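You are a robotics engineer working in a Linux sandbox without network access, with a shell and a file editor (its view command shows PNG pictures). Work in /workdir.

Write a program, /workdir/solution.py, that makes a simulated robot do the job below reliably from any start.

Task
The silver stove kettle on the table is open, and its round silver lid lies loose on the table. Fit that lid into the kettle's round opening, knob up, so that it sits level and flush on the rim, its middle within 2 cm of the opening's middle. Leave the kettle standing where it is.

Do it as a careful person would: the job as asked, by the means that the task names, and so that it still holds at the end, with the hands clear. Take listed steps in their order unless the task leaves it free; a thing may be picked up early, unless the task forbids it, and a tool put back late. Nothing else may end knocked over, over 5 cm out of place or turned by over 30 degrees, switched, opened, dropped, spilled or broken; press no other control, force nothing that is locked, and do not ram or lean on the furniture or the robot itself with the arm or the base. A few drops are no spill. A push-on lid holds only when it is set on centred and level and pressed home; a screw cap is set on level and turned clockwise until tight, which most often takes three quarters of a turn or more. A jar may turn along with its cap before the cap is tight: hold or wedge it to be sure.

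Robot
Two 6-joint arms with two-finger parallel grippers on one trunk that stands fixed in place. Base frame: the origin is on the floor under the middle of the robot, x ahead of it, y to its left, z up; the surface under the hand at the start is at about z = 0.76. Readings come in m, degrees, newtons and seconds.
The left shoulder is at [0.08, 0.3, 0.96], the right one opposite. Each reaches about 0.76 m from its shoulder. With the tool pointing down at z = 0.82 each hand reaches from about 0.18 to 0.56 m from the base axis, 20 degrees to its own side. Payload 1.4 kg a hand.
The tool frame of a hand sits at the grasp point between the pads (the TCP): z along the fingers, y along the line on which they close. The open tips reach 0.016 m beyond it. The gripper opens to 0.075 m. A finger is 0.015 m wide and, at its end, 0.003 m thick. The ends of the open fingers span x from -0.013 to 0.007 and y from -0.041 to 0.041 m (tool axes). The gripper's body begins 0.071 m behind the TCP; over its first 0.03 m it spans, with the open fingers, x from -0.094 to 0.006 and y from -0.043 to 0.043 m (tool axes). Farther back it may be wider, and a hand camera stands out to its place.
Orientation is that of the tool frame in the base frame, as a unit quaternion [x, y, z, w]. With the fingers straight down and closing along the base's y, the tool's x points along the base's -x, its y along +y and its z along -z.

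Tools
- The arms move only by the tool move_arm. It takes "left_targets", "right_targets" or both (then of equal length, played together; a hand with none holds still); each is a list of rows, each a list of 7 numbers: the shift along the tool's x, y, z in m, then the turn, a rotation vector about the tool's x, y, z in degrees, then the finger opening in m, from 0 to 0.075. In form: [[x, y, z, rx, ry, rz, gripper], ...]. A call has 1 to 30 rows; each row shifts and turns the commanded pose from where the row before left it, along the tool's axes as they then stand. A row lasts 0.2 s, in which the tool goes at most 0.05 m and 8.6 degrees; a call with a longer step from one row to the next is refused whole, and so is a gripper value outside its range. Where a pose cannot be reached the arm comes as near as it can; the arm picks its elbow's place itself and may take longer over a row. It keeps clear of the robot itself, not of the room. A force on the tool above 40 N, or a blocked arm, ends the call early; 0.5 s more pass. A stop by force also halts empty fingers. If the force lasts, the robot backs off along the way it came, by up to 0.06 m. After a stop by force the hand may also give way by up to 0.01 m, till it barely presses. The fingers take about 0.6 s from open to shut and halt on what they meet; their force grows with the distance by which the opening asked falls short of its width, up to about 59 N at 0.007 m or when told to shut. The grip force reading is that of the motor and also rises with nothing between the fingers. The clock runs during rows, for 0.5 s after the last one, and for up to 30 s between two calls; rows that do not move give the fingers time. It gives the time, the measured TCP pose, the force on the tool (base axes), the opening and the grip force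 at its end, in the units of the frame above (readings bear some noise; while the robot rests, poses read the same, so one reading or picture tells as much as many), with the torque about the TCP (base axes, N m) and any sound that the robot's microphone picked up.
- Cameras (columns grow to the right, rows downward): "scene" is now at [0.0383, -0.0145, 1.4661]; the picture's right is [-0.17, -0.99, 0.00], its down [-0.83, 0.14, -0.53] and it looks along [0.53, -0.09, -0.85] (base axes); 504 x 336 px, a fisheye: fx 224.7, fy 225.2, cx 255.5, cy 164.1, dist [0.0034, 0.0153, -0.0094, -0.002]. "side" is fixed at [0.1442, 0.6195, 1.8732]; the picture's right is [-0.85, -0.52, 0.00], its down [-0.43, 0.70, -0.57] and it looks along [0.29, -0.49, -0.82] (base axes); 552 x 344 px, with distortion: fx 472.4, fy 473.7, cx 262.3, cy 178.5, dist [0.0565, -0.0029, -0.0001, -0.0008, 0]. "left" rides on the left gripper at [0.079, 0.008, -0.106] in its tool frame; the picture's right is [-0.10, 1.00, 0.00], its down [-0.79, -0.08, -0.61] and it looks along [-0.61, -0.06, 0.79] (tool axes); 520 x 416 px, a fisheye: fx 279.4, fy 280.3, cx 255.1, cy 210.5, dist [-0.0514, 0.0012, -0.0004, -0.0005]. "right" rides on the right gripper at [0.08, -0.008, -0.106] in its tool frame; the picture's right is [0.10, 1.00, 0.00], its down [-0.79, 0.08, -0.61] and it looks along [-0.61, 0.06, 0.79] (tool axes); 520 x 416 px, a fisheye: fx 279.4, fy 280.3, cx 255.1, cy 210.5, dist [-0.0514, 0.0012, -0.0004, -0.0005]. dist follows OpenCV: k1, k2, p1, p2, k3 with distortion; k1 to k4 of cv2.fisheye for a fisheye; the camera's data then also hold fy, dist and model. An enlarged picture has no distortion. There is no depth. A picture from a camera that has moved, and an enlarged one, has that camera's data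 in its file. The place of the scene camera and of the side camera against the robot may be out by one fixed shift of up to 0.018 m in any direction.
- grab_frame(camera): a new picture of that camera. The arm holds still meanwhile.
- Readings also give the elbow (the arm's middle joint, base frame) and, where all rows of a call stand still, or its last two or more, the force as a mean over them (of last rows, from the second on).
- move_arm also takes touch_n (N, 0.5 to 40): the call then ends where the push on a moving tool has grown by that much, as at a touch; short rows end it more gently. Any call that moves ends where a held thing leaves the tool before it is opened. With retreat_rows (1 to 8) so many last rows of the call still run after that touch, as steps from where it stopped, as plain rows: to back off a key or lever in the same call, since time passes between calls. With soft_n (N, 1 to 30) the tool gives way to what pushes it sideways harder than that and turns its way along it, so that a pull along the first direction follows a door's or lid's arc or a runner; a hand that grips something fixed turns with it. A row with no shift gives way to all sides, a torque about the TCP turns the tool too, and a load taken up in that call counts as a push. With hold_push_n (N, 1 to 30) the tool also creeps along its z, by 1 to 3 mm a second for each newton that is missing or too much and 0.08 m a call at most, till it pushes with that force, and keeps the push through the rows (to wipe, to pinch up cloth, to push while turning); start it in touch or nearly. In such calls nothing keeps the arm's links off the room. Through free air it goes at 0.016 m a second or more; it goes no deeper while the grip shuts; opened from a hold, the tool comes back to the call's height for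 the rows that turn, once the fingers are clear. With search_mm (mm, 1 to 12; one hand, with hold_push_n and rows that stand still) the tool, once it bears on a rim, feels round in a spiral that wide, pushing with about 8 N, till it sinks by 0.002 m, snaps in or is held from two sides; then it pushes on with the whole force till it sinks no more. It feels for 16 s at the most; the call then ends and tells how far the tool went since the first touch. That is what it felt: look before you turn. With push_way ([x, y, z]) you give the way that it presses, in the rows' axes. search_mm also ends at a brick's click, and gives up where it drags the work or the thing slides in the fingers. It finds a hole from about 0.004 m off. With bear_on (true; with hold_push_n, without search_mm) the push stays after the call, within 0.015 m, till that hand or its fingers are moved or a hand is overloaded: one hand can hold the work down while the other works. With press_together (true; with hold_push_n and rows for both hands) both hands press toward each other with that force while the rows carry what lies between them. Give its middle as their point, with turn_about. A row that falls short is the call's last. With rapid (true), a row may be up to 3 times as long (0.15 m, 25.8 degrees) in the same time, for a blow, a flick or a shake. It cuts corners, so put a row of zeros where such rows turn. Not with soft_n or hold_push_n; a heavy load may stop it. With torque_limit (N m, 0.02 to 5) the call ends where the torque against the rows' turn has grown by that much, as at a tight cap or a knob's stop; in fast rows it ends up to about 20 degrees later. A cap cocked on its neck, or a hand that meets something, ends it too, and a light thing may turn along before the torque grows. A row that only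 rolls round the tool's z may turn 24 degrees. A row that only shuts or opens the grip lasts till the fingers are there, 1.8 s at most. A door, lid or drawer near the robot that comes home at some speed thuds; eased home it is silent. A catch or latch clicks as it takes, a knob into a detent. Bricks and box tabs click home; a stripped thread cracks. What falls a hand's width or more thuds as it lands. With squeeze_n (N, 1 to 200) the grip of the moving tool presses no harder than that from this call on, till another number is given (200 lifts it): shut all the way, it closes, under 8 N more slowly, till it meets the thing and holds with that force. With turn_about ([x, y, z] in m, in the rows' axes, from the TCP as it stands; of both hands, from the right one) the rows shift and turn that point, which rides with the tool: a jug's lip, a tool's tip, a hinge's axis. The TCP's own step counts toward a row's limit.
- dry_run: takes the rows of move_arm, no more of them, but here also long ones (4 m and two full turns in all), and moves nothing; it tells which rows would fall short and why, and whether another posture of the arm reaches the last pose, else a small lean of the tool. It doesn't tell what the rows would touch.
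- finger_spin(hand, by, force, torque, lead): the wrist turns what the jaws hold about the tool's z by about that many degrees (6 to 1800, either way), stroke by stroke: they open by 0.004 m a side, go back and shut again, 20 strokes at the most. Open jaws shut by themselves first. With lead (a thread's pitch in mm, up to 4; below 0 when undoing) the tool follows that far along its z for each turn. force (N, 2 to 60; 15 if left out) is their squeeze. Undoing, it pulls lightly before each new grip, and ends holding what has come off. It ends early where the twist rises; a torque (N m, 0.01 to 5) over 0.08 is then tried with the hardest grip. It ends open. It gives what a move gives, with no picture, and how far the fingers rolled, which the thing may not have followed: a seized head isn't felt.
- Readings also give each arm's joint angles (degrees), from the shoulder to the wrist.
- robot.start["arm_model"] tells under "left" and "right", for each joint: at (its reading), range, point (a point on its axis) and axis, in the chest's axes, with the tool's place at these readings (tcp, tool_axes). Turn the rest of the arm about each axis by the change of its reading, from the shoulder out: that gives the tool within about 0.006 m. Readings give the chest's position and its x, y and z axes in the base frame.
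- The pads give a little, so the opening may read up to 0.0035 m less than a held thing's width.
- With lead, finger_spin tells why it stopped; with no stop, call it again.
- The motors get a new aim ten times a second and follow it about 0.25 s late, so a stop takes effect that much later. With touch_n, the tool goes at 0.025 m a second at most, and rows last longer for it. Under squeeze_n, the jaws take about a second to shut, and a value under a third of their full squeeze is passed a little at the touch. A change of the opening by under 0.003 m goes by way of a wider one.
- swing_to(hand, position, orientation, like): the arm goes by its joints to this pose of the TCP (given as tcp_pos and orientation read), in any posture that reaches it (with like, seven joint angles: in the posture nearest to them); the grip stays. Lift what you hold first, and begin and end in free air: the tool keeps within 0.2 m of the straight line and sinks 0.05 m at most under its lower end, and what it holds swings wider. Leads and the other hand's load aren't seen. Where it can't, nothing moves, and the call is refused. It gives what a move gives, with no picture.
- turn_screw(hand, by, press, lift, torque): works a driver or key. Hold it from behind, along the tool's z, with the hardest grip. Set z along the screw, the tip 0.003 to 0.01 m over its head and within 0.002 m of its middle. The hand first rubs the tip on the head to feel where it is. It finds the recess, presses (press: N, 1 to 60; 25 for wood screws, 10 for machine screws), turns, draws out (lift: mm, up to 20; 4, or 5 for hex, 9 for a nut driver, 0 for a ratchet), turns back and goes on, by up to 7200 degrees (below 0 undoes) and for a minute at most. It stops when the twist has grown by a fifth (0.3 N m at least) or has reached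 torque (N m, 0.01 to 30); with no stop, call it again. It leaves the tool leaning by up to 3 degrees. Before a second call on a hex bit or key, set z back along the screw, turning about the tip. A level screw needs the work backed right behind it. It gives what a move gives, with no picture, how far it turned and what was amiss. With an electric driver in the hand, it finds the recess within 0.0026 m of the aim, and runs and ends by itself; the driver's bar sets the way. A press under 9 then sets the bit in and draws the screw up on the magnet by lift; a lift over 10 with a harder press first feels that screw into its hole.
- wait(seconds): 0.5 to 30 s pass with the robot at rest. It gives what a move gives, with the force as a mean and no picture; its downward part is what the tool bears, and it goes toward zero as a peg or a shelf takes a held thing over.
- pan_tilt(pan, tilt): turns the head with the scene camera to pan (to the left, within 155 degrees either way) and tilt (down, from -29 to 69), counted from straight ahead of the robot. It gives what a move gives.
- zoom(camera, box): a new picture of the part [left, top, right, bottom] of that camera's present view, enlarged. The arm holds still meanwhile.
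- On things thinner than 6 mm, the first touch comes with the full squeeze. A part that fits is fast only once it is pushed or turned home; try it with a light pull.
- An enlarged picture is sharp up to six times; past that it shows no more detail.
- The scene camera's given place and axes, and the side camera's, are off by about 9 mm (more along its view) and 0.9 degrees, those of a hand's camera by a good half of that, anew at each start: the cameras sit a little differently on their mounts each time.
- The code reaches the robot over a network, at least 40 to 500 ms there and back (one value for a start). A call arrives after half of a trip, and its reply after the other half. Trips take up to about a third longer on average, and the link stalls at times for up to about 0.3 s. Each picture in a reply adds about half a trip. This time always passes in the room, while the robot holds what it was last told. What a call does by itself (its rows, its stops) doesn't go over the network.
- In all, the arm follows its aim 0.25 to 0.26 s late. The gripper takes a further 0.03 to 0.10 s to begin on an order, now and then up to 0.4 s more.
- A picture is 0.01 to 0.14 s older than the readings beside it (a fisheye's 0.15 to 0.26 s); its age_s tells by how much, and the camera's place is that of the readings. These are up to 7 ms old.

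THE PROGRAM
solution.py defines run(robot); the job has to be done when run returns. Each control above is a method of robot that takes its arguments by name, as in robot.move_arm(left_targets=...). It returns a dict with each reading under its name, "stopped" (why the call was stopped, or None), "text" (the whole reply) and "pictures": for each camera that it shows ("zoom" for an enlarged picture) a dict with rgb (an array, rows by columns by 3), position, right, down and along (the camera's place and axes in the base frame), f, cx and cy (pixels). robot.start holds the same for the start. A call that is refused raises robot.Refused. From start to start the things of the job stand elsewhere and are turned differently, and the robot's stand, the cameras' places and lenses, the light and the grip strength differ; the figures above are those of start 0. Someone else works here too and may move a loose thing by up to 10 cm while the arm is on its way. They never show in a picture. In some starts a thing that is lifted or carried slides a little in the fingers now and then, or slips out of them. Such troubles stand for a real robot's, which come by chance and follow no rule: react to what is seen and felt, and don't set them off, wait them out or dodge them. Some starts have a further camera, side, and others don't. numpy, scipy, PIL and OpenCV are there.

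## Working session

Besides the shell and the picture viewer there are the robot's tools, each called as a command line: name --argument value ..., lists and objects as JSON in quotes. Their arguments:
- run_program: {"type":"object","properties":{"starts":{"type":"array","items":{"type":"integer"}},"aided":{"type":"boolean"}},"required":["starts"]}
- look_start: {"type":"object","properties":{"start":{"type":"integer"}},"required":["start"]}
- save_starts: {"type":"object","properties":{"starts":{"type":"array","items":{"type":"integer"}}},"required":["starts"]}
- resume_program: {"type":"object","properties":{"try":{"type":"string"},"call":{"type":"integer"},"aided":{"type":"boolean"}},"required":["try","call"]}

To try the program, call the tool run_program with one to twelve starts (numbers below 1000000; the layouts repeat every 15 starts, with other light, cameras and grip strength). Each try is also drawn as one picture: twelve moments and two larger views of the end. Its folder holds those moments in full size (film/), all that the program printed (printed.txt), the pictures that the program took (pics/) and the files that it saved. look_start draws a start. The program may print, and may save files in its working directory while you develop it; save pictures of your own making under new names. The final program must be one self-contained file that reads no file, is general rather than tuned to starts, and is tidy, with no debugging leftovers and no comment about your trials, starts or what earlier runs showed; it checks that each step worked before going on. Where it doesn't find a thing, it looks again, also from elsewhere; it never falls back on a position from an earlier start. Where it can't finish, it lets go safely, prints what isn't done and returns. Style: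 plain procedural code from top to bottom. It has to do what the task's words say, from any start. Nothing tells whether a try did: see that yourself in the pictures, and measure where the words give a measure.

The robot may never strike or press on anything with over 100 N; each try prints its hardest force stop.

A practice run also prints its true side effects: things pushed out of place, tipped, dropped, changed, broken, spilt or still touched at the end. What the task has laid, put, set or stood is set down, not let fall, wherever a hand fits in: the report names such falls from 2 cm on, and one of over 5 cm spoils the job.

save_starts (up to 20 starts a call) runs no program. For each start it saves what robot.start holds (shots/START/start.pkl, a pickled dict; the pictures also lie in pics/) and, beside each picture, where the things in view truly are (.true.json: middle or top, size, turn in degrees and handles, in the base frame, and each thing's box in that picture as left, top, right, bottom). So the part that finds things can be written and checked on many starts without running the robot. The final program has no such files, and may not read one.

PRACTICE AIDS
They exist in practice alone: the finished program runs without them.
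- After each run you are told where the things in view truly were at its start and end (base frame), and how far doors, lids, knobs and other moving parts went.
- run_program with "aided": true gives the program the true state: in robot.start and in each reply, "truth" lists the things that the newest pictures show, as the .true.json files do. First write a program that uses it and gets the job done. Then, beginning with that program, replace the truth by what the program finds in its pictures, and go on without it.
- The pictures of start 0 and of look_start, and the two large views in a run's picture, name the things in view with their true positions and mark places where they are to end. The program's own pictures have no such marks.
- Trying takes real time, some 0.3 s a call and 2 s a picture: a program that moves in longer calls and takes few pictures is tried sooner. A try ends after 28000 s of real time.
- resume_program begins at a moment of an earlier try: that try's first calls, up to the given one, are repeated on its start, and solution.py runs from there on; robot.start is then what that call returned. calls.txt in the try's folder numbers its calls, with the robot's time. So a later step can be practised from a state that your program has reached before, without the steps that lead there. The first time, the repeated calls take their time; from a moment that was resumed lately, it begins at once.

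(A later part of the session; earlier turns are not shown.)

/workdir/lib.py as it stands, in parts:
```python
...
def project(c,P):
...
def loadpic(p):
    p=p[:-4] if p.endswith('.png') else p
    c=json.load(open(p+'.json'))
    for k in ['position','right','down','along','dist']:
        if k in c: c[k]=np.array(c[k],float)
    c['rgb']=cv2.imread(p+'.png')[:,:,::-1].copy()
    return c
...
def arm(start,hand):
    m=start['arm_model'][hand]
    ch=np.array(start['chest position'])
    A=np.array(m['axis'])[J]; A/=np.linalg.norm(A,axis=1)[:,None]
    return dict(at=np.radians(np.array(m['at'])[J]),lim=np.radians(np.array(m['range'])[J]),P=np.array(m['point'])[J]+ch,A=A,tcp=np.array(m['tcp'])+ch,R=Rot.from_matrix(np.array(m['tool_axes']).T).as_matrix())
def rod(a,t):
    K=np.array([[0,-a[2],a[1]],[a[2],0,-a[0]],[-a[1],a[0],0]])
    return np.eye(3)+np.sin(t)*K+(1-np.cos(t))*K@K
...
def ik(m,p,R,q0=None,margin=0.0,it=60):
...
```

View /workdir/v/a.png

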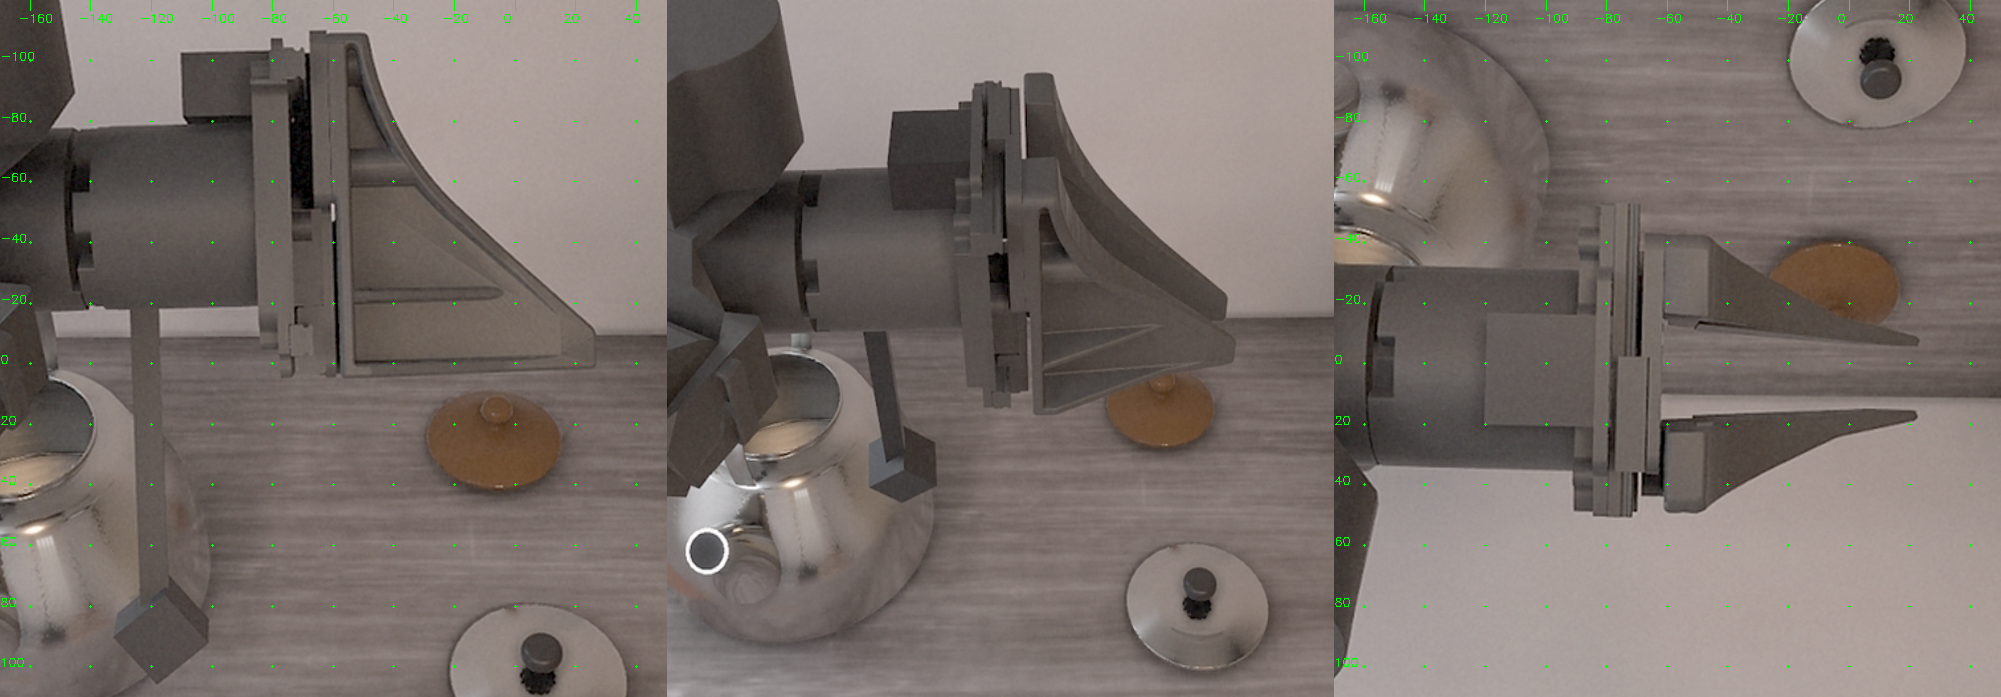

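```bash
cd /workdir; cat >> lib.py <<'E'
def toolR(head,pitch,up=False):
    h,t=np.radians(head),np.radians(pitch)
    z=np.array([np.cos(h)*np.cos(t),np.sin(h)*np.cos(t),-np.sin(t)])
    y=np.array([-np.sin(h),np.cos(h),0.])*(-1 if up else 1)
    return np.c_[np.cross(y,z),y,z]
def pose(r,hand):
    return np.array(r[hand+'_tcp_pos']),Rot.from_quat(r[hand+'_orientation']).as_matrix()
def rows(p0,R0,p1,R1,g,step=0.03,turn=7):
    rv=Rot.from_matrix(R0.T@R1).as_rotvec()
    n=int(max(1,np.ceil(np.linalg.norm(p1-p0)/step),np.ceil(np.degrees(np.linalg.norm(rv))/turn)))
    out=[]
    for i in range(n):
        Ri=R0@Rot.from_rotvec(rv*i/n).as_matrix()
        out.append([*(Ri.T@(p1-p0)/n),*np.degrees(rv/n),g])
    return [[float(a) for a in r] for r in out]
def goto(robot,r,hand,p,R,g,step=0.03,**kw):
    rw=rows(*pose(r,hand),np.array(p,float),R,g,step)
    for i in range(0,len(rw),30):
        r=robot.move_arm(**{hand+'_targets':rw[i:i+30]},**kw)
        if r['stopped']: print('STOP',r['stopped']); break
    return r
def swing(robot,hand,p,R):
    return robot.swing_to(hand=hand,position=[float(a) for a in p],orientation=Rot.from_matrix(R).as_quat().tolist())
def zoomat(robot,cam,P,rad,c=None):
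    if c is None: c=robot.grab_frame(camera=cam)['pictures'][cam]
    cx,cy=project(c,np.array(P))[0]
    s=c['f']*rad/np.linalg.norm(c['position']-P)
    h,w=c['rgb'].shape[:2]
    return robot.zoom(camera=cam, box=[max(0,cx-s),max(0,cy-s),min(w,cx+s),min(h,cy+s)])
def truth(r,name):
    return [t for t in r['truth'] if t['name']==name][0]
def show(r,hand):
    print('  t',r['time'],r[hand+'_tcp_pos'],r[hand+'_force'],r[hand+'_width'],r[hand+'_grip_force'],r[hand+'_joint angles'],r['stopped'],[l for l in r['text'].split('\n') if ':' not in l or 'reach' in l or 'sound' in l])
E
python3 -c "
from lib import *
s=pickle.load(open('shots/2/start.pkl','rb'))
k=np.array([0.59,0.076,0.92]); 
for hand in ['left','right']:
  m=arm(s,hand)
  for d in [0.26,0.3]:
   for pitch in [5,15,25]:
    R=toolR(8,pitch); n=np.array([np.cos(np.radians(8)),np.sin(np.radians(8)),0])
    p=k-d*n-R@[0.08,0,-0.106]
    q,e=ik(m,p,R); print(hand,d,pitch,p.round(3),np.degrees(q).round(),round(e,4))
m=arm(s,'right')
for h in range(-90,100,15):
  for up in [0,1]:
    q,e=ik(m,np.array([0.423,-0.201,0.79]),toolR(h,52,up),q0=np.r_[m['at'][:5],-np.sign(h)*up*1.5]); print(h,up,np.degrees(q).round(),round(e,4))
"
```

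```text
left 0.26 5 [0.444 0.055 0.99 ] [ 50.  13. 130. -43. 148.   8.] 0.0
left 0.26 15 [0.454 0.057 0.97 ] [ 47.  13. 122. -20. 142.  20.] 0.0
left 0.26 25 [0.461 0.058 0.948] [ 44.  15. 115.  -3. 136.  28.] 0.0
left 0.3 5 [0.404 0.05  0.99 ] [ 56.   9. 134. -41. 154.  10.] 0.0001
left 0.3 15 [0.415 0.051 0.97 ] [ 52.   8. 126. -16. 147.  25.] 0.0
left 0.3 25 [0.422 0.052 0.948] [ 49.  11. 119.   0. 140.  33.] 0.0
right 0.26 5 [0.444 0.055 0.99 ] [ 56.  23. 116. -41. 138.   6.] 0.0
right 0.26 15 [0.454 0.057 0.97 ] [ 54.  24. 108. -21. 134.  15.] 0.0
right 0.26 25 [0.461 0.058 0.948] [ 51.  27. 100.  -4. 129.  22.] 0.0
right 0.3 5 [0.404 0.05  0.99 ] [ 61.  18. 123. -43. 142.   7.] 0.0
right 0.3 15 [0.415 0.051 0.97 ] [ 58.  18. 115. -21. 138.  17.] 0.0
right 0.3 25 [0.422 0.052 0.948] [ 55.  21. 107.  -4. 132.  25.] 0.0
-90 0 [ 25.  45.  90.  64. 124. 118.] 0.0079
-90 1 [ 33.  59.  76.  68. 121. -50.] 0.0
-75 0 [ 25.  39. 100.  50. 127. 103.] 0.0
-75 1 [ 35.  51.  92.  52. 125. -65.] 0.0
-60 0 [ 26.  33. 110.  34. 128.  84.] 0.0
-60 1 [ 29.  18. 139.  28. 121. 118.] 0.5527
-45 0 [ 25.  28. 119.  18. 125.  65.] 0.0
-45 1 [ 31.  23. 150.  -3. 126. 118.] 0.4818
-30 0 [ 24.  24. 126.   4. 120.  47.] 0.0
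-30 1 [ 29.  26. 154. -23. 122. 118.] 0.4087
-15 0 [ 21.  22. 132.  -6. 111.  30.] 0.0
-15 1 [ 24.  29. 158. -37. 113. 118.] 0.3389
0 0 [ 19.  21. 135. -13. 101.  15.] 0.0
0 1 [ 18.  29. 159. -45. 101. 118.] 0.2739
15 0 [ 15.  20. 137. -15.  90.   0.] 0.0
15 1 [  19.   29.  157.  -44.   93. -118.] 0.2097
30 0 [ 12.  21. 135. -13.  79. -14.] 0.0
30 1 [  12.   29.  159.  -45.   79. -118.] 0.2717
45 0 [  9.  22. 132.  -6.  69. -30.] 0.0
45 1 [   6.   29.  158.  -38.   67. -118.] 0.3365
60 0 [  7.  24. 127.   4.  61. -46.] 0.0001
60 1 [   2.   26.  155.  -24.   58. -118.] 0.4061
75 0 [  6.  28. 119.  18.  55. -65.] 0.0
75 1 [  -1.   22.  150.   -4.   54. -118.] 0.4785
90 0 [  5.  33. 110.  33.  52. -84.] 0.0001
90 1 [ -6.  43. 108.  34.  52.  82.] 0.0
```

```bash
cd /workdir; cat lib.py > solution.py; cat >> solution.py <<'E'
def run(robot):
    r=robot.start
    K=truth(r,'stove kettle'); k=np.array(K['handles'][0]); k[2]=0.90
    L=np.array(truth(r,'stove kettle lid')['handles'][0])
    log=[]
    r = robot.pan_tilt(pan=0, tilt=50)
    log.append(zoomat(robot,'scene',k-[0,0,0.03],0.15))
    R=toolR(8,10); n=np.array([np.cos(np.radians(8)),np.sin(np.radians(8)),0])
    p=k+[0,0,0.02]-0.28*n-R@[0.08,0,-0.106]
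    r=goto(robot,r,'left',[0.36,0.3,1.0],toolR(0,50),0.075); show(r,'left')
    r=goto(robot,r,'left',p,R,0.075); show(r,'left')
    log.append(r);log.append(zoomat(robot,'left',k,0.11))
    log.append(zoomat(robot,'left',k+[0,0,0.03],0.07))
    r=goto(robot,r,'left',p+[0,0,0.13],toolR(8,30),0.075); show(r,'left')
    log.append(r);log.append(zoomat(robot,'left',k,0.11))
    r=goto(robot,r,'left',[0.36,0.3,1.0],toolR(0,50),0.075); show(r,'left')
    R=toolR(-85,55,True)
    r=goto(robot,r,'right',[0.38,-0.25,0.92],toolR(0,90),0.05); show(r,'right')
    r=goto(robot,r,'right',L+[0,0,0.1],R,0.05); show(r,'right')
    log.append(r);log.append(zoomat(robot,'right',L,0.08))
    r=goto(robot,r,'right',L+[0,0,0.03],R,0.05); show(r,'right')
    r=goto(robot,r,'right',L+[0,0,0.0],R,0.05,step=0.01); show(r,'right')
    log.append(r);log.append(zoomat(robot,'right',L,0.07))
    log.append(zoomat(robot,'scene',L+[0,0,0.02],0.1))
    r=robot.move_arm(right_targets=[[0,0,0,0,0,0,0]]*3,squeeze_n=25); show(r,'right')
    r=goto(robot,r,'right',L+[0,0,0.15],R,0.0); show(r,'right')
    log.append(r);log.append(zoomat(robot,'right',r['right_tcp_pos'],0.07))
    print(r['truth'])
    pickle.dump(log,open('log.pkl','wb'))
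E
cat > sheet.py <<'E'
import sys,glob,cv2,numpy as np
out=sys.argv[1]; cols=int(sys.argv[2]); W=int(sys.argv[3]); fs=sys.argv[4:]
ims=[]
for f in fs:
    im=cv2.imread(f); s=W/max(im.shape[:2]); im=cv2.resize(im,None,fx=s,fy=s,interpolation=cv2.INTER_AREA if s<1 else cv2.INTER_CUBIC)
    im=(255*(im/255.)**0.75).astype(np.uint8)
    cv2.putText(im,f.replace('runs/','').replace('pics/','')[-34:-4],(3,12),0,0.42,(0,255,0)); ims.append(im)
H=max(i.shape[0] for i in ims)
ims=[cv2.copyMakeBorder(i,0,H-i.shape[0],0,W-i.shape[1],0) for i in ims]
while len(ims)%cols: ims.append(ims[0]*0)
cv2.imwrite(out,np.vstack([np.hstack(ims[i:i+cols]) for i in range(0,len(ims),cols)]))
E
```

```text
(no output)
```

run_program --starts '[2]' --aided true

```text
start 2: the program ran to its end; ended at 31 s after 27 calls; force stops 0; side effects: stove kettle lid is still touched; picture: runs/005_start2/film.png
truly, at the start (base frame, m): stove kettle lid middle [0.423, -0.201, 0.778], turned 3.0 degrees; stove kettle middle [0.588, 0.092, 0.872], turned -82.0 degrees; teapot lid middle [0.589, -0.24, 0.78], turned 90.0 degrees
truly, at the end (base frame, m): stove kettle lid middle [0.426, -0.201, 0.915], turned 4.0 degrees; stove kettle middle [0.588, 0.092, 0.872], turned -82.0 degrees; teapot lid middle [0.589, -0.24, 0.78], turned 90.0 degrees
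  t 4.4 [0.3596, 0.2991, 0.9981] [4.2, -0.7, 2.1] 0.075 0.1 [0.1, -20.2, 0.0, 123.0, 37.8, 90.0, 0.2] None []
  t 7.0 [0.431, 0.0576, 0.9806] [-3.4, 3.6, 0.2] 0.075 0.0 [50.7, 9.7, 0.0, 129.0, -30.5, 147.5, 15.6] None []
  t 10.7 [0.4271, 0.0502, 1.1107] [-2.5, 4.7, -4.3] 0.075 0.1 [47.5, 10.1, 0.0, 79.3, 45.6, 136.2, 35.4] None []
  t 14.6 [0.3621, 0.2999, 0.9991] [5.3, -1.8, 2.6] 0.075 0.0 [0.0, -19.7, 0.0, 122.5, 37.7, 89.9, 0.1] None []
  t 16.0 [0.3777, -0.2518, 0.9136] [-0.6, -1.6, -3.1] 0.05 0.0 [7.6, 22.7, 0.0, 92.6, 65.7, 90.0, 7.5] None []
  t 19.8 [0.4247, -0.1994, 0.8993] [2.5, 1.8, 0.6] 0.05 0.0 [33.1, 43.4, 0.0, 76.3, 77.8, 119.9, -56.4] None []
  t 22.2 [0.4263, -0.199, 0.8264] [-4.4, -3.7, 2.6] 0.05 0.0 [33.2, 50.3, 0.0, 82.0, 65.3, 120.6, -56.6] None []
  t 23.8 [0.4229, -0.2025, 0.7959] [-0.2, 0.0, 2.3] 0.05 0.2 [33.1, 53.4, 0.0, 84.1, 60.6, 120.6, -56.9] None []
  t 28.4 [0.4222, -0.2035, 0.7945] [-4.0, -2.4, 0.8] 0.0214 24.0 [33.1, 53.6, 0.0, 84.3, 60.5, 120.8, -57.2] None []
  t 30.2 [0.4212, -0.2032, 0.932] [0.8, -0.2, -3.0] 0.0214 24.0 [33.2, 41.7, 0.0, 72.7, 85.1, 120.8, -57.1] None []
[{'name': 'stove kettle lid', 'centre': [0.426, -0.201, 0.915], 'size': [0.098, 0.098, 0.037], 'yaw': 4.0, 'tilt': 1, 'foot_top_z': [0.895, 0.935], 'handles': [[0.427, -0.2, 0.929]]}, {'name': 'stove kettle', 'centre': [0.588, 0.092, 0.872], 'size': [0.232, 0.199, 0.224], 'yaw': -82.0, 'tilt': 0, 'foot_top_z': [0.76, 0.984], 'handles': [[0.59, 0.076, 0.971]]}, {'name': 'teapot lid', 'centre': [0.589, -0.24, 0.78], 'size': [0.086, 0.086, 0.04], 'yaw': 90.0, 'tilt': 0, 'foot_top_z': [0.76, 0.8], 'handles': [[0.589, -0.24, 0.796]]}]
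```

```bash
cd /workdir; ls runs/005_start2/pics/*.png; python3 sheet.py v/a.png 4 500 runs/005_start2/pics/*zoom.png
```

```text
runs/005_start2/pics/000_left.png
runs/005_start2/pics/000_right.png
runs/005_start2/pics/000_scene.png
runs/005_start2/pics/000_side.png
runs/005_start2/pics/002_scene.png
runs/005_start2/pics/003_zoom.png
runs/005_start2/pics/007_left.png
runs/005_start2/pics/008_zoom.png
runs/005_start2/pics/009_left.png
runs/005_start2/pics/010_zoom.png
runs/005_start2/pics/012_left.png
runs/005_start2/pics/013_zoom.png
runs/005_start2/pics/019_right.png
runs/005_start2/pics/020_zoom.png
runs/005_start2/pics/023_right.png
runs/005_start2/pics/024_zoom.png
runs/005_start2/pics/025_scene.png
runs/005_start2/pics/026_zoom.png
runs/005_start2/pics/030_right.png
runs/005_start2/pics/031_zoom.png
```

View /workdir/v/a.png

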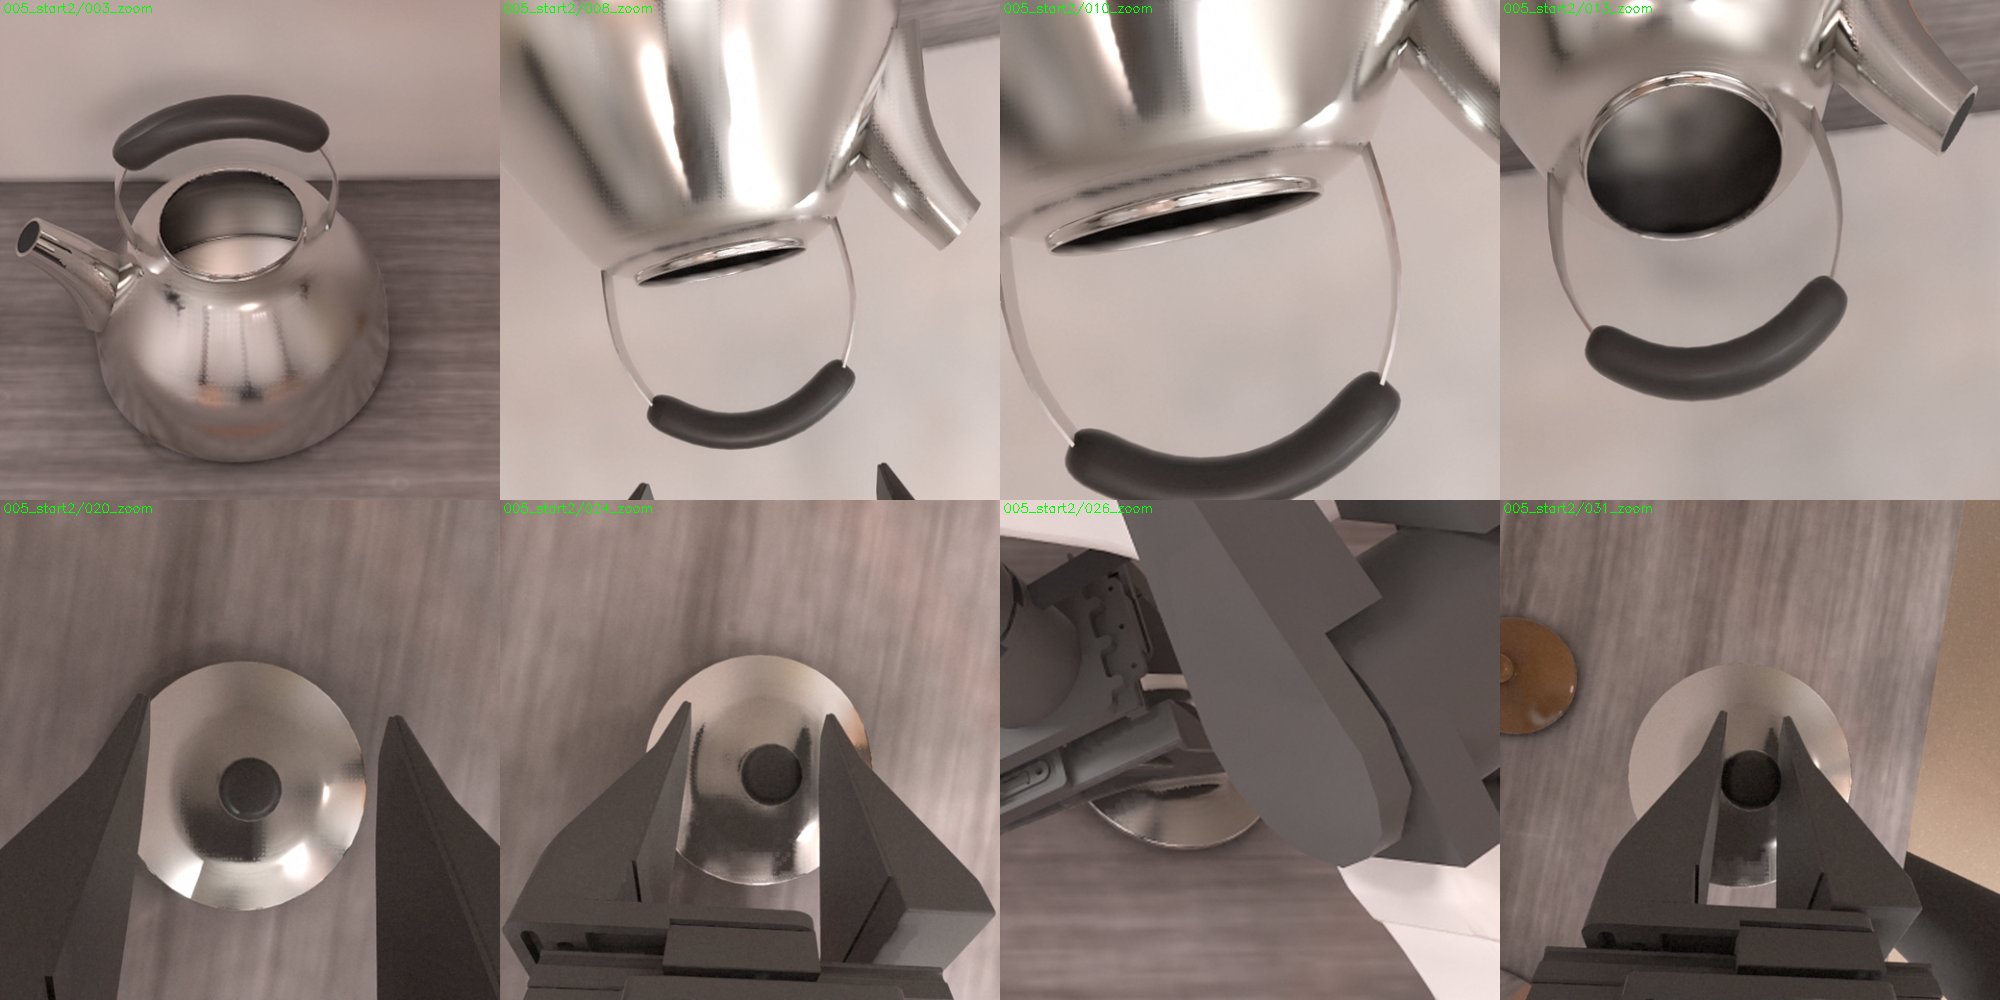

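```bash
cd /workdir; python3 -c "
from lib import *
k=np.array([0.5903,0.0757,0.0]); a=np.radians(-82); e=np.array([np.cos(a),np.sin(a),0])
ims=[]
for f in ['008','013']:
    c=loadpic(f'runs/005_start2/pics/{f}_zoom'); print(c['position'])
    im=c['rgb'][:,:,::-1]
    S=0.0003
    u,v=np.meshgrid(np.arange(-0.15,0.11,S),np.arange(1.02,0.82,-S))
    P=k+u[...,None]*e+v[...,None]*np.array([0,0,1.])
    uv=project(c,P.reshape(-1,3)).reshape(u.shape+(2,)).astype(np.float32)
    o=cv2.remap(im,uv[...,0],uv[...,1],cv2.INTER_CUBIC)
    for g in np.arange(-0.14,0.11,0.02):
        x=int((g+0.15)/S); cv2.putText(o,str(round(g*1000)),(x-12,12),0,0.4,(255,0,0))
        for h in np.arange(1.0,0.82,-0.02):
            y=int((1.02-h)/S); cv2.circle(o,(x,y),1,(255,0,0),-1); cv2.putText(o,str(round(h*1000)),(0,y),0,0.4,(255,0,0))
    ims.append(o)
cv2.imwrite('v/a.png',np.hstack(ims))
"

```

```text
[0.3128 0.0481 0.92  ]
[0.2958 0.0396 1.0936]
```

View /workdir/v/a.png

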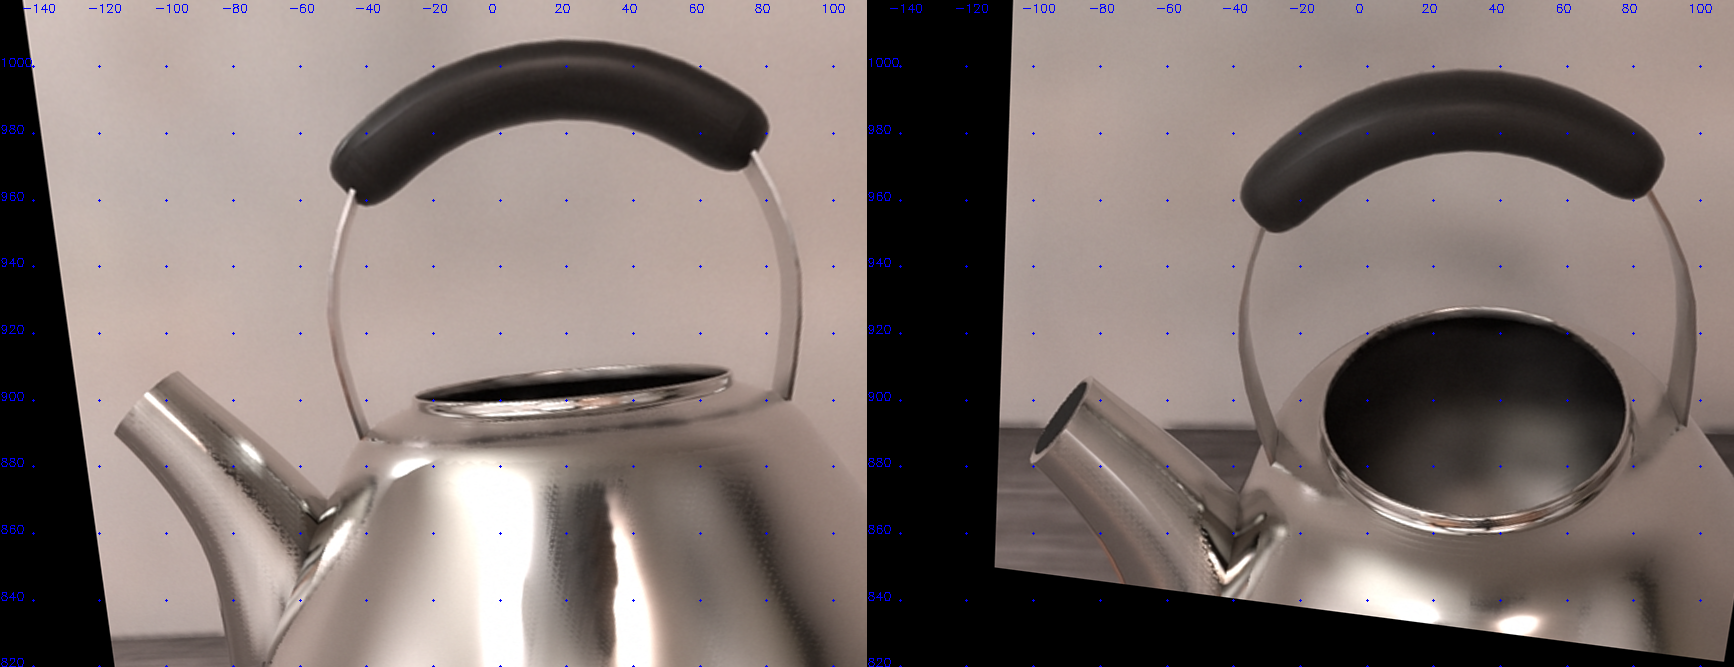

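```bash
cd /workdir; cat > geo.py <<'E'
from lib import *
def box(x,y,z,s=0.006):
    g=[np.linspace(a,b,max(2,int(np.ceil((b-a)/s))+1)) for a,b in (x,y,z)]
    P=np.stack(np.meshgrid(*g,indexing='ij'),-1)
    m=np.ones(P.shape[:3],bool); m[1:-1,1:-1,1:-1]=False
    return P[m]
def gripper(w=0.023):
    pts=[]
    for z in np.arange(0.016,-0.066,-0.004):
        xl=np.interp(-z,[-0.016,0.04,0.05,0.057],[-0.006,-0.055,-0.072,-0.097])
        th=np.interp(-z,[-0.016,0.005,0.03,0.055],[0.003,0.008,0.017,0.028])
        for x in np.linspace(xl,0.007,int((0.007-xl)/0.005)+2):
            for s in (-1,1):
                pts+= [[x,s*w/2,z],[x,s*(w/2+th),z]]
    P=[np.array(pts),box((-0.094,0.006),(-0.045,0.045),(-0.092,-0.068),0.01),box((-0.075,-0.013),(-0.03,0.03),(-0.22,-0.092),0.015),
       box((0,0.08),(-0.006,0.006),(-0.133,-0.123),0.01),box((0.073,0.105),(-0.02,0.02),(-0.13,-0.10),0.01)]
    return np.vstack(P)
def kettle_dist(P):
    # kettle frame: x toward the back, spout at -x, z from the table
    x,y,z=P.T
    ax=np.linspace(-0.056,0.056,15); hz=0.212-0.022*(ax/0.056)**2
    d1=np.sqrt(np.min((x[:,None]-ax)**2+(z[:,None]-hz)**2,1)+y**2)-0.012
    sz=np.linspace(0.11,0.18,10); sx=np.interp(sz,[0.11,0.14,0.155,0.18],[0.063,0.069,0.069,0.061])
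    d2=np.sqrt(np.min((np.abs(x)[:,None]-sx)**2+(z[:,None]-sz)**2,1)+np.maximum(np.abs(y)-0.006,0)**2)-0.001
    t=np.linspace(0,1,6); px=-0.08-0.043*t; pz=0.085+0.045*t
    d3=np.sqrt(np.min((x[:,None]-px)**2+(z[:,None]-pz)**2,1)+y**2)-0.014
    r=np.hypot(x,y)
    pr=np.array([0,0.02,0.04,0.047,0.055,0.064,0.072,0.08,0.088,0.095,0.0995,0.0995,0.0995]);pz=np.array([.121,.121,.121,.121,.116,.110,.096,.082,.066,.05,.036,.018,0])
    d4=np.sqrt(np.min((r[:,None]-pr)**2+(z[:,None]-pz)**2,1))
    d4=np.where(z<np.interp(r,pr[:11],pz[:11],right=-1),-d4,d4)
    return np.minimum(d1,d2),np.minimum(d3,d4)
if __name__=='__main__':
    G=gripper()
    for up in [1,0]:
      for roll in [0,15,-15] if up else [0]:
        print('up',up,'roll',roll)
        for th in ([35,40,45,50,55,60] if up else [0,10,15,20,25,30,35]):
            o=[]
            for d in [0,15,30,45,60,75]:
                R=toolR(90-d,th,up)@rod([0,0,1],np.radians(roll))
                Q=(G-[0,0,0.004])@R.T
                a=kettle_dist(Q+[0,0,0.148+0.012])[0].min(); b=kettle_dist(Q+[0,0,0.148])[1].min()
                o.append('%3.0f/%3.0f'%(a*1000,b*1000))
            print(th,'  '.join(o),' table %.0f'%(1000*(Q[:,2].min()+0.032)))
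E
python3 geo.py
```

```text
up 1 roll 0
35  18/ 10   11/ 10    1/ 10   -9/ 10   -2/  1  -10/ -8  table -11
40  16/ 14    8/ 14   -2/ 14  -10/ 14   -3/  3  -11/ -9  table -1
45  13/ 15    5/ 15   -4/ 15  -10/ 15   -5/  5  -11/-10  table 8
50  10/ 15    2/ 15   -8/ 15  -11/ 15   -7/  9  -11/ -4  table 18
55   7/ 15   -1/ 15  -10/ 15  -11/ 15   -8/ 12  -11/  3  table 19
60   3/ 15   -4/ 15  -10/ 15  -11/ 15  -11/ 15  -10/ 12  table 19
up 1 roll 15
35  13/  6    6/  6   -3/  6  -10/  6   -1/ -9  -10/ -9  table -16
40  10/ 10    3/ 10   -6/ 10  -11/ 10   -2/-11  -11/-11  table -6
45   7/ 13   -0/ 13   -7/ 13  -10/ 13   -5/ -9  -10/ -6  table 3
50   4/ 14   -4/ 14   -9/ 14  -10/ 14   -6/ -0   -9/ -1  table 13
55  -0/ 14   -7/ 14   -9/ 14   -9/ 14   -9/  8   -9/  6  table 17
60  -3/ 14  -11/ 14  -10/ 14   -9/ 14  -10/ 14   -7/ 14  table 17
up 1 roll -15
35  13/  6   17/  6    7/  6   -6/  6   -2/  6  -10/ -7  table -16
40  10/ 10   14/ 10    4/ 10   -8/ 10   -3/ 10  -10/ -5  table -6
45   7/ 13   12/ 13    1/ 13   -8/ 13   -5/ 13   -9/ -3  table 3
50   4/ 14    9/ 14   -2/ 14  -10/ 14   -7/ 14  -10/  2  table 13
55  -0/ 14    6/ 14   -4/ 14  -11/ 14   -9/ 14  -10/  6  table 17
60  -3/ 14    2/ 14   -7/ 14  -11/ 14  -10/ 14   -9/ 13  table 17
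up 0 roll 0
0  12/  8    6/  8   -1/  8  -10/  8   -6/  8  -10/  8  table -73
10   6/ 18   -1/ 18   -7/ 18  -10/ 18   -9/ 18  -11/  9  table -53
15   2/ 17   -4/ 17  -10/ 17  -10/ 17  -11/ 17  -10/  6  table -43
20  -1/ 17   -6/ 17  -10/ 17  -11/ 17  -11/ 17  -11/  3  table -31
25  -5/ 16   -8/ 16  -10/ 16  -11/ 16  -10/ 16  -11/  0  table -19
30  -8/ 15   -8/ 15  -10/ 15  -10/ 15  -10/ 15  -10/  2  table -7
35  -9/ 15   -8/ 15   -9/ 15  -10/ 15  -11/ 15  -10/  7  table 6
```

```bash
cd /workdir; cat >> lib.py <<'E'
def ik_any(m,p,R,margin=0.05):
    best=None
    for q6 in (-1.4,0,1.4):
      for q5 in (0.9,2.2):
        q0=m['at'].copy(); q0[5]=q6; q0[4]=q5
        q,e=ik(m,p,R,q0,margin,it=40)
        if best is None or e<best[1]: best=(q,e)
        if e<1e-3: return best
    return best
E
cat > reach.py <<'E'
from geo import *
import glob
s=pickle.load(open('shots/0/start.pkl','rb'))
M={h:arm(s,h) for h in ['left','right']}
for i in range(15):
    T={}
    for f in glob.glob(f'shots/{i}/pics/*.true.json'):
        for o in json.load(open(f))['things']: T[o['name']]=o
    K=T['stove kettle']; k=np.array(K['handles'][0]); k[2]=0.92
    print(i,k[:2],K['yaw'],'normal',(K['yaw']+180)%180-90,'lid',T['stove kettle lid']['centre'][:2])
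    for h in M:
      for th in (40,50):
        ok=[hd for hd in range(-180,180,10) if ik_any(M[h],k,toolR(hd,th,True))[1]<1e-3]
        dev=[(hd-K['yaw'])%180-90 for hd in ok]
        print('   ',h,th,ok,'best dev',min(dev,key=abs) if dev else None)
E
time python3 reach.py
```

```text
0 [0.636 0.185] -9.0 normal 81.0 lid [0.558, -0.102]
    left 40 [-70, 50] best dev 29.0
    left 50 [-70, 50] best dev 29.0
    right 40 [] best dev None
    right 50 [] best dev None
1 [0.544 0.194] -32.0 normal 58.0 lid [0.399, -0.033]
    left 40 [-90, -80, -70, 50, 60] best dev 2.0
    left 50 [-90, -80, -70, 50, 60] best dev 2.0
    right 40 [] best dev None
    right 50 [] best dev None
2 [0.59  0.076] -82.0 normal 8.0 lid [0.423, -0.201]
    left 40 [-90, 40] best dev 32.0
    left 50 [-80, 40] best dev 32.0
    right 40 [] best dev None
    right 50 [] best dev None
3 [ 0.513 -0.004] 99.0 normal 9.0 lid [0.426, -0.263]
    left 40 [-100, 30] best dev 21.0
    left 50 [-100, -90, 30] best dev 21.0
    right 40 [-40, -30, 100] best dev -39.0
    right 50 [-40, -30, 90, 100] best dev -39.0
4 [0.495 0.168] 167.0 normal 77.0 lid [0.42, -0.054]
    left 40 [-100, -90, -80, 40, 50, 60] best dev 3.0
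    left 50 [-100, -90, -80, 40, 50, 60, 70] best dev 3.0
    right 40 [] best dev None
    right 50 [] best dev None
5 [0.477 0.073] -110.0 normal -20.0 lid [0.464, -0.192]
    left 40 [-110, -100, -90, 30, 40, 50] best dev 50.0
    left 50 [-110, -100, -90, 30, 40, 50] best dev 50.0
    right 40 [-20, 100, 110] best dev 0.0
    right 50 [-20, 100, 110] best dev 0.0
6 [0.498 0.278] 108.0 normal 18.0 lid [0.589, -0.074]
    left 40 [-90, -80, -70, -60, 60, 70, 80] best dev 42.0
    left 50 [-90, -80, -70, -60, 50, 60, 70, 80] best dev 32.0
    right 40 [] best dev None
    right 50 [] best dev None
7 [0.463 0.296] 81.0 normal -9.0 lid [0.462, 0.064]
    left 40 [-90, -80, -70, -60, 60, 70, 80, 90] best dev -51.0
    left 50 [-90, -80, -70, -60, 60, 70, 80, 90] best dev -51.0
    right 40 [] best dev None
    right 50 [] best dev None
8 [0.543 0.209] -173.0 normal -83.0 lid [0.415, 0.027]
    left 40 [-90, -80, -70, 50, 60, 70] best dev 3.0
    left 50 [-90, -80, -70, 50, 60, 70] best dev 3.0
    right 40 [] best dev None
    right 50 [] best dev None
9 [0.534 0.234] 65.0 normal -25.0 lid [0.503, -0.072]
    left 40 [-90, -80, -70, 50, 60, 70] best dev -45.0
    left 50 [-90, -80, -70, 50, 60, 70] best dev -45.0
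    right 40 [] best dev None
    right 50 [] best dev None
10 [0.455 0.193] 86.0 normal -4.0 lid [0.442, -0.105]
    left 40 [-100, -90, -80, -70, 40, 50, 60, 70] best dev 44.0
    left 50 [-110, -100, -90, -80, -70, 40, 50, 60, 70, 80] best dev 44.0
    right 40 [] best dev None
    right 50 [] best dev None
11 [0.571 0.282] -175.0 normal -85.0 lid [0.506, 0.077]
    left 40 [-80, -70, -60, 60, 70] best dev 5.0
    left 50 [-80, -70, -60, 60, 70] best dev 5.0
    right 40 [] best dev None
    right 50 [] best dev None
12 [0.565 0.116] 161.0 normal 71.0 lid [0.365, -0.18]
    left 40 [-90, -80, 40, 50] best dev 19.0
    left 50 [-90, -80, 40, 50] best dev 19.0
    right 40 [] best dev None
    right 50 [] best dev None
13 [0.501 0.277] 175.0 normal 85.0 lid [0.513, -0.02]
    left 40 [-90, -80, -70, -60, 60, 70, 80] best dev 5.0
    left 50 [-90, -80, -70, -60, 50, 60, 70, 80] best dev 5.0
    right 40 [] best dev None
    right 50 [] best dev None
14 [0.588 0.19 ] 175.0 normal 85.0 lid [0.444, -0.003]
    left 40 [-80, -70, 50, 60] best dev 15.0
    left 50 [-80, -70, 50, 60] best dev 15.0
    right 40 [] best dev None
    right 50 [] best dev None
real	1m8.835s
user	1m8.963s
sys	0m0.052s
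```

```bash
cd /workdir; cat > reach.py <<'E'
from geo import *
import glob
s=pickle.load(open('shots/0/start.pkl','rb'))
M={h:arm(s,h) for h in ['left','right']}
for i in range(15):
    T={}
    for f in glob.glob(f'shots/{i}/pics/*.true.json'):
        for o in json.load(open(f))['things']: T[o['name']]=o
    K=T['stove kettle']; k=np.array(K['handles'][0]); k[2]=0.915
    L=np.array(T['stove kettle lid']['handles'][0])
    print(i,k[:2],K['yaw'],'normal',(K['yaw']+180)%180-90,'lid',L[:2])
    for h in M:
      o=[]
      for th in (5,15,25):
        ok=[hd for hd in range(-130,131,5) if ik(M[h],k-0.008*toolR(hd,th)[:,2],toolR(hd,th),margin=0.04)[1]<1e-3]
        dev=[(hd-K['yaw'])%180-90 for hd in ok]
        o.append((th,(ok[0],ok[-1],len(ok)) if ok else None,min(dev,key=abs) if dev else None))
      ok=[hd for hd in range(-130,131,10) if ik(M[h],L-0.008*toolR(hd,38)[:,2],toolR(hd,38),margin=0.04)[1]<1e-3]
      print('   ',h,o,'lid',(ok[0],ok[-1]) if ok else None)
E
time python3 reach.py
```

```text
0 [0.636 0.185] -9.0 normal 81.0 lid [ 0.558 -0.102]
    left [(5, (-80, 60, 29), 19.0), (15, (-80, 55, 28), 19.0), (25, (-75, 50, 26), 24.0)] lid (-80, 10)
    right [(5, (15, 65, 11), -16.0), (15, (25, 55, 7), -26.0), (25, None, None)] lid (-50, 100)
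1 [0.544 0.194] -32.0 normal 58.0 lid [ 0.399 -0.033]
    left [(5, (-80, 55, 28), -3.0), (15, (-85, 60, 30), 2.0), (25, (-90, 65, 32), 2.0)] lid (-130, 40)
    right [(5, (-5, 100, 22), 2.0), (15, (0, 90, 19), 2.0), (25, (10, 80, 15), 2.0)] lid (-50, 130)
2 [0.59  0.076] -82.0 normal 8.0 lid [ 0.423 -0.201]
    left [(5, (-90, 45, 28), 2.0), (15, (-90, 45, 28), 2.0), (25, (-90, 45, 28), 2.0)] lid (-110, 0)
    right [(5, (-30, 100, 27), 2.0), (15, (-20, 90, 23), 2.0), (25, (-15, 85, 21), 2.0)] lid (-70, 100)
3 [ 0.513 -0.004] 99.0 normal 9.0 lid [ 0.426 -0.263]
    left [(5, (-105, 35, 29), 1.0), (15, (-105, 35, 29), 1.0), (25, (-105, 35, 29), 1.0)] lid (-90, -30)
    right [(5, (-35, 105, 29), 1.0), (15, (-40, 105, 30), 1.0), (25, (-40, 105, 30), 1.0)] lid (-80, 90)
4 [0.495 0.168] 167.0 normal 77.0 lid [ 0.42  -0.054]
    left [(5, (-85, 50, 28), 18.0), (15, (-90, 55, 30), 13.0), (25, (-95, 60, 32), 8.0)] lid (-130, 40)
    right [(5, (-20, 110, 27), -2.0), (15, (-10, 105, 24), -2.0), (25, (-5, 100, 22), -2.0)] lid (-50, 120)
5 [0.477 0.073] -110.0 normal -20.0 lid [ 0.464 -0.192]
    left [(5, (-100, 40, 29), 0.0), (15, (-100, 45, 30), 0.0), (25, (-105, 50, 32), 0.0)] lid (-100, 0)
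    right [(5, (-30, 110, 29), 0.0), (15, (-30, 110, 29), 0.0), (25, (-25, 110, 28), 0.0)] lid (-70, 100)
6 [0.498 0.278] 108.0 normal 18.0 lid [ 0.589 -0.074]
    left [(5, (-70, 65, 28), 2.0), (15, (-75, 70, 30), 2.0), (25, (-80, 75, 32), 2.0)] lid (-80, 10)
    right [(5, (15, 95, 17), 2.0), (15, (20, 85, 14), 2.0), (25, (40, 70, 7), 22.0)] lid (-40, 90)
7 [0.463 0.296] 81.0 normal -9.0 lid [0.462 0.064]
    left [(5, (-65, 65, 27), -1.0), (15, (-75, 70, 30), -1.0), (25, (-80, 80, 33), -1.0)] lid (-120, 60)
    right [(5, (15, 100, 18), 24.0), (15, (20, 90, 15), 29.0), (25, (35, 75, 9), 44.0)] lid (-30, 120)
8 [0.543 0.209] -173.0 normal -83.0 lid [0.415 0.027]
    left [(5, (-80, 60, 29), 3.0), (15, (-85, 60, 30), -2.0), (25, (-85, 65, 31), -2.0)] lid (-130, 50)
    right [(5, (0, 95, 20), -2.0), (15, (5, 90, 18), -7.0), (25, (15, 75, 13), -22.0)] lid (-40, 130)
9 [0.534 0.234] 65.0 normal -25.0 lid [ 0.503 -0.072]
    left [(5, (-75, 60, 28), 0.0), (15, (-80, 65, 30), 0.0), (25, (-85, 70, 32), 0.0)] lid (-100, 20)
    right [(5, (5, 95, 19), 30.0), (15, (10, 85, 16), 35.0), (25, (25, 70, 10), 50.0)] lid (-60, 110)
10 [0.455 0.193] 86.0 normal -4.0 lid [ 0.442 -0.105]
    left [(5, (-80, 50, 27), -1.0), (15, (-90, 55, 30), -1.0), (25, (-95, 65, 33), -1.0)] lid (-120, 20)
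    right [(5, (-15, 115, 27), -1.0), (15, (-10, 110, 25), -1.0), (25, (-5, 105, 23), -1.0)] lid (-60, 110)
11 [0.571 0.282] -175.0 normal -85.0 lid [0.506 0.077]
    left [(5, (-70, 70, 29), 15.0), (15, (-75, 70, 30), 10.0), (25, (-75, 70, 30), 10.0)] lid (-110, 60)
    right [(5, (40, 60, 5), -35.0), (15, None, None), (25, None, None)] lid (-20, 100)
12 [0.565 0.116] 161.0 normal 71.0 lid [ 0.365 -0.18 ]
    left [(5, (-90, 50, 29), 19.0), (15, (-90, 50, 29), 19.0), (25, (-90, 50, 29), 19.0)] lid (-130, 10)
    right [(5, (-25, 100, 26), -1.0), (15, (-15, 95, 23), -1.0), (25, (-10, 90, 21), -1.0)] lid (-60, 100)
13 [0.501 0.277] 175.0 normal 85.0 lid [ 0.513 -0.02 ]
    left [(5, (-70, 65, 28), -20.0), (15, (-75, 70, 30), -15.0), (25, (-80, 75, 32), -10.0)] lid (-110, 40)
    right [(5, (15, 90, 16), 0.0), (15, (20, 85, 14), 0.0), (25, (40, 65, 6), -20.0)] lid (-50, 110)
14 [0.588 0.19 ] 175.0 normal 85.0 lid [ 0.444 -0.003]
    left [(5, (-80, 60, 29), 15.0), (15, (-85, 60, 30), 10.0), (25, (-85, 60, 30), 10.0)] lid (-120, 50)
    right [(5, (0, 85, 18), 0.0), (15, (10, 75, 14), -10.0), (25, (25, 60, 8), -25.0)] lid (-50, 120)
real	0m30.318s
user	0m30.346s
sys	0m0.075s
```

```bash
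cd /workdir; python3 -c "
from lib import *
ims=[]
for i in range(15):
    c=loadpic(f'shots/{i}/pics/000_scene')
    S=0.004
    y,x=np.meshgrid(np.arange(0.8,-0.8,-S),np.arange(1.0,0.1,-S))
    P=np.stack([x,y,0*x+0.76],-1)
    uv=project(c,P.reshape(-1,3)).reshape(x.shape+(2,)).astype(np.float32)
    o=cv2.remap(np.ascontiguousarray(c['rgb'][:,:,::-1]),uv[...,0],uv[...,1],cv2.INTER_CUBIC)
    for g in np.arange(0.2,1.0,0.1):
        r=int((1-g)/S); cv2.putText(o,'%.1f'%g,(0,r+3),0,0.3,(0,255,0))
        for h in np.arange(-0.6,0.61,0.1): cv2.circle(o,(int((0.8-h)/S),r),0,(0,255,0),-1)
    cv2.putText(o,str(i),(30,15),0,0.5,(0,255,255))
    ims.append(o)
ims.append(ims[0]*0)
cv2.imwrite('v/a.png',np.vstack([np.hstack(ims[r*4:r*4+4]) for r in range(4)]))
"

```

```text
(no output)
```

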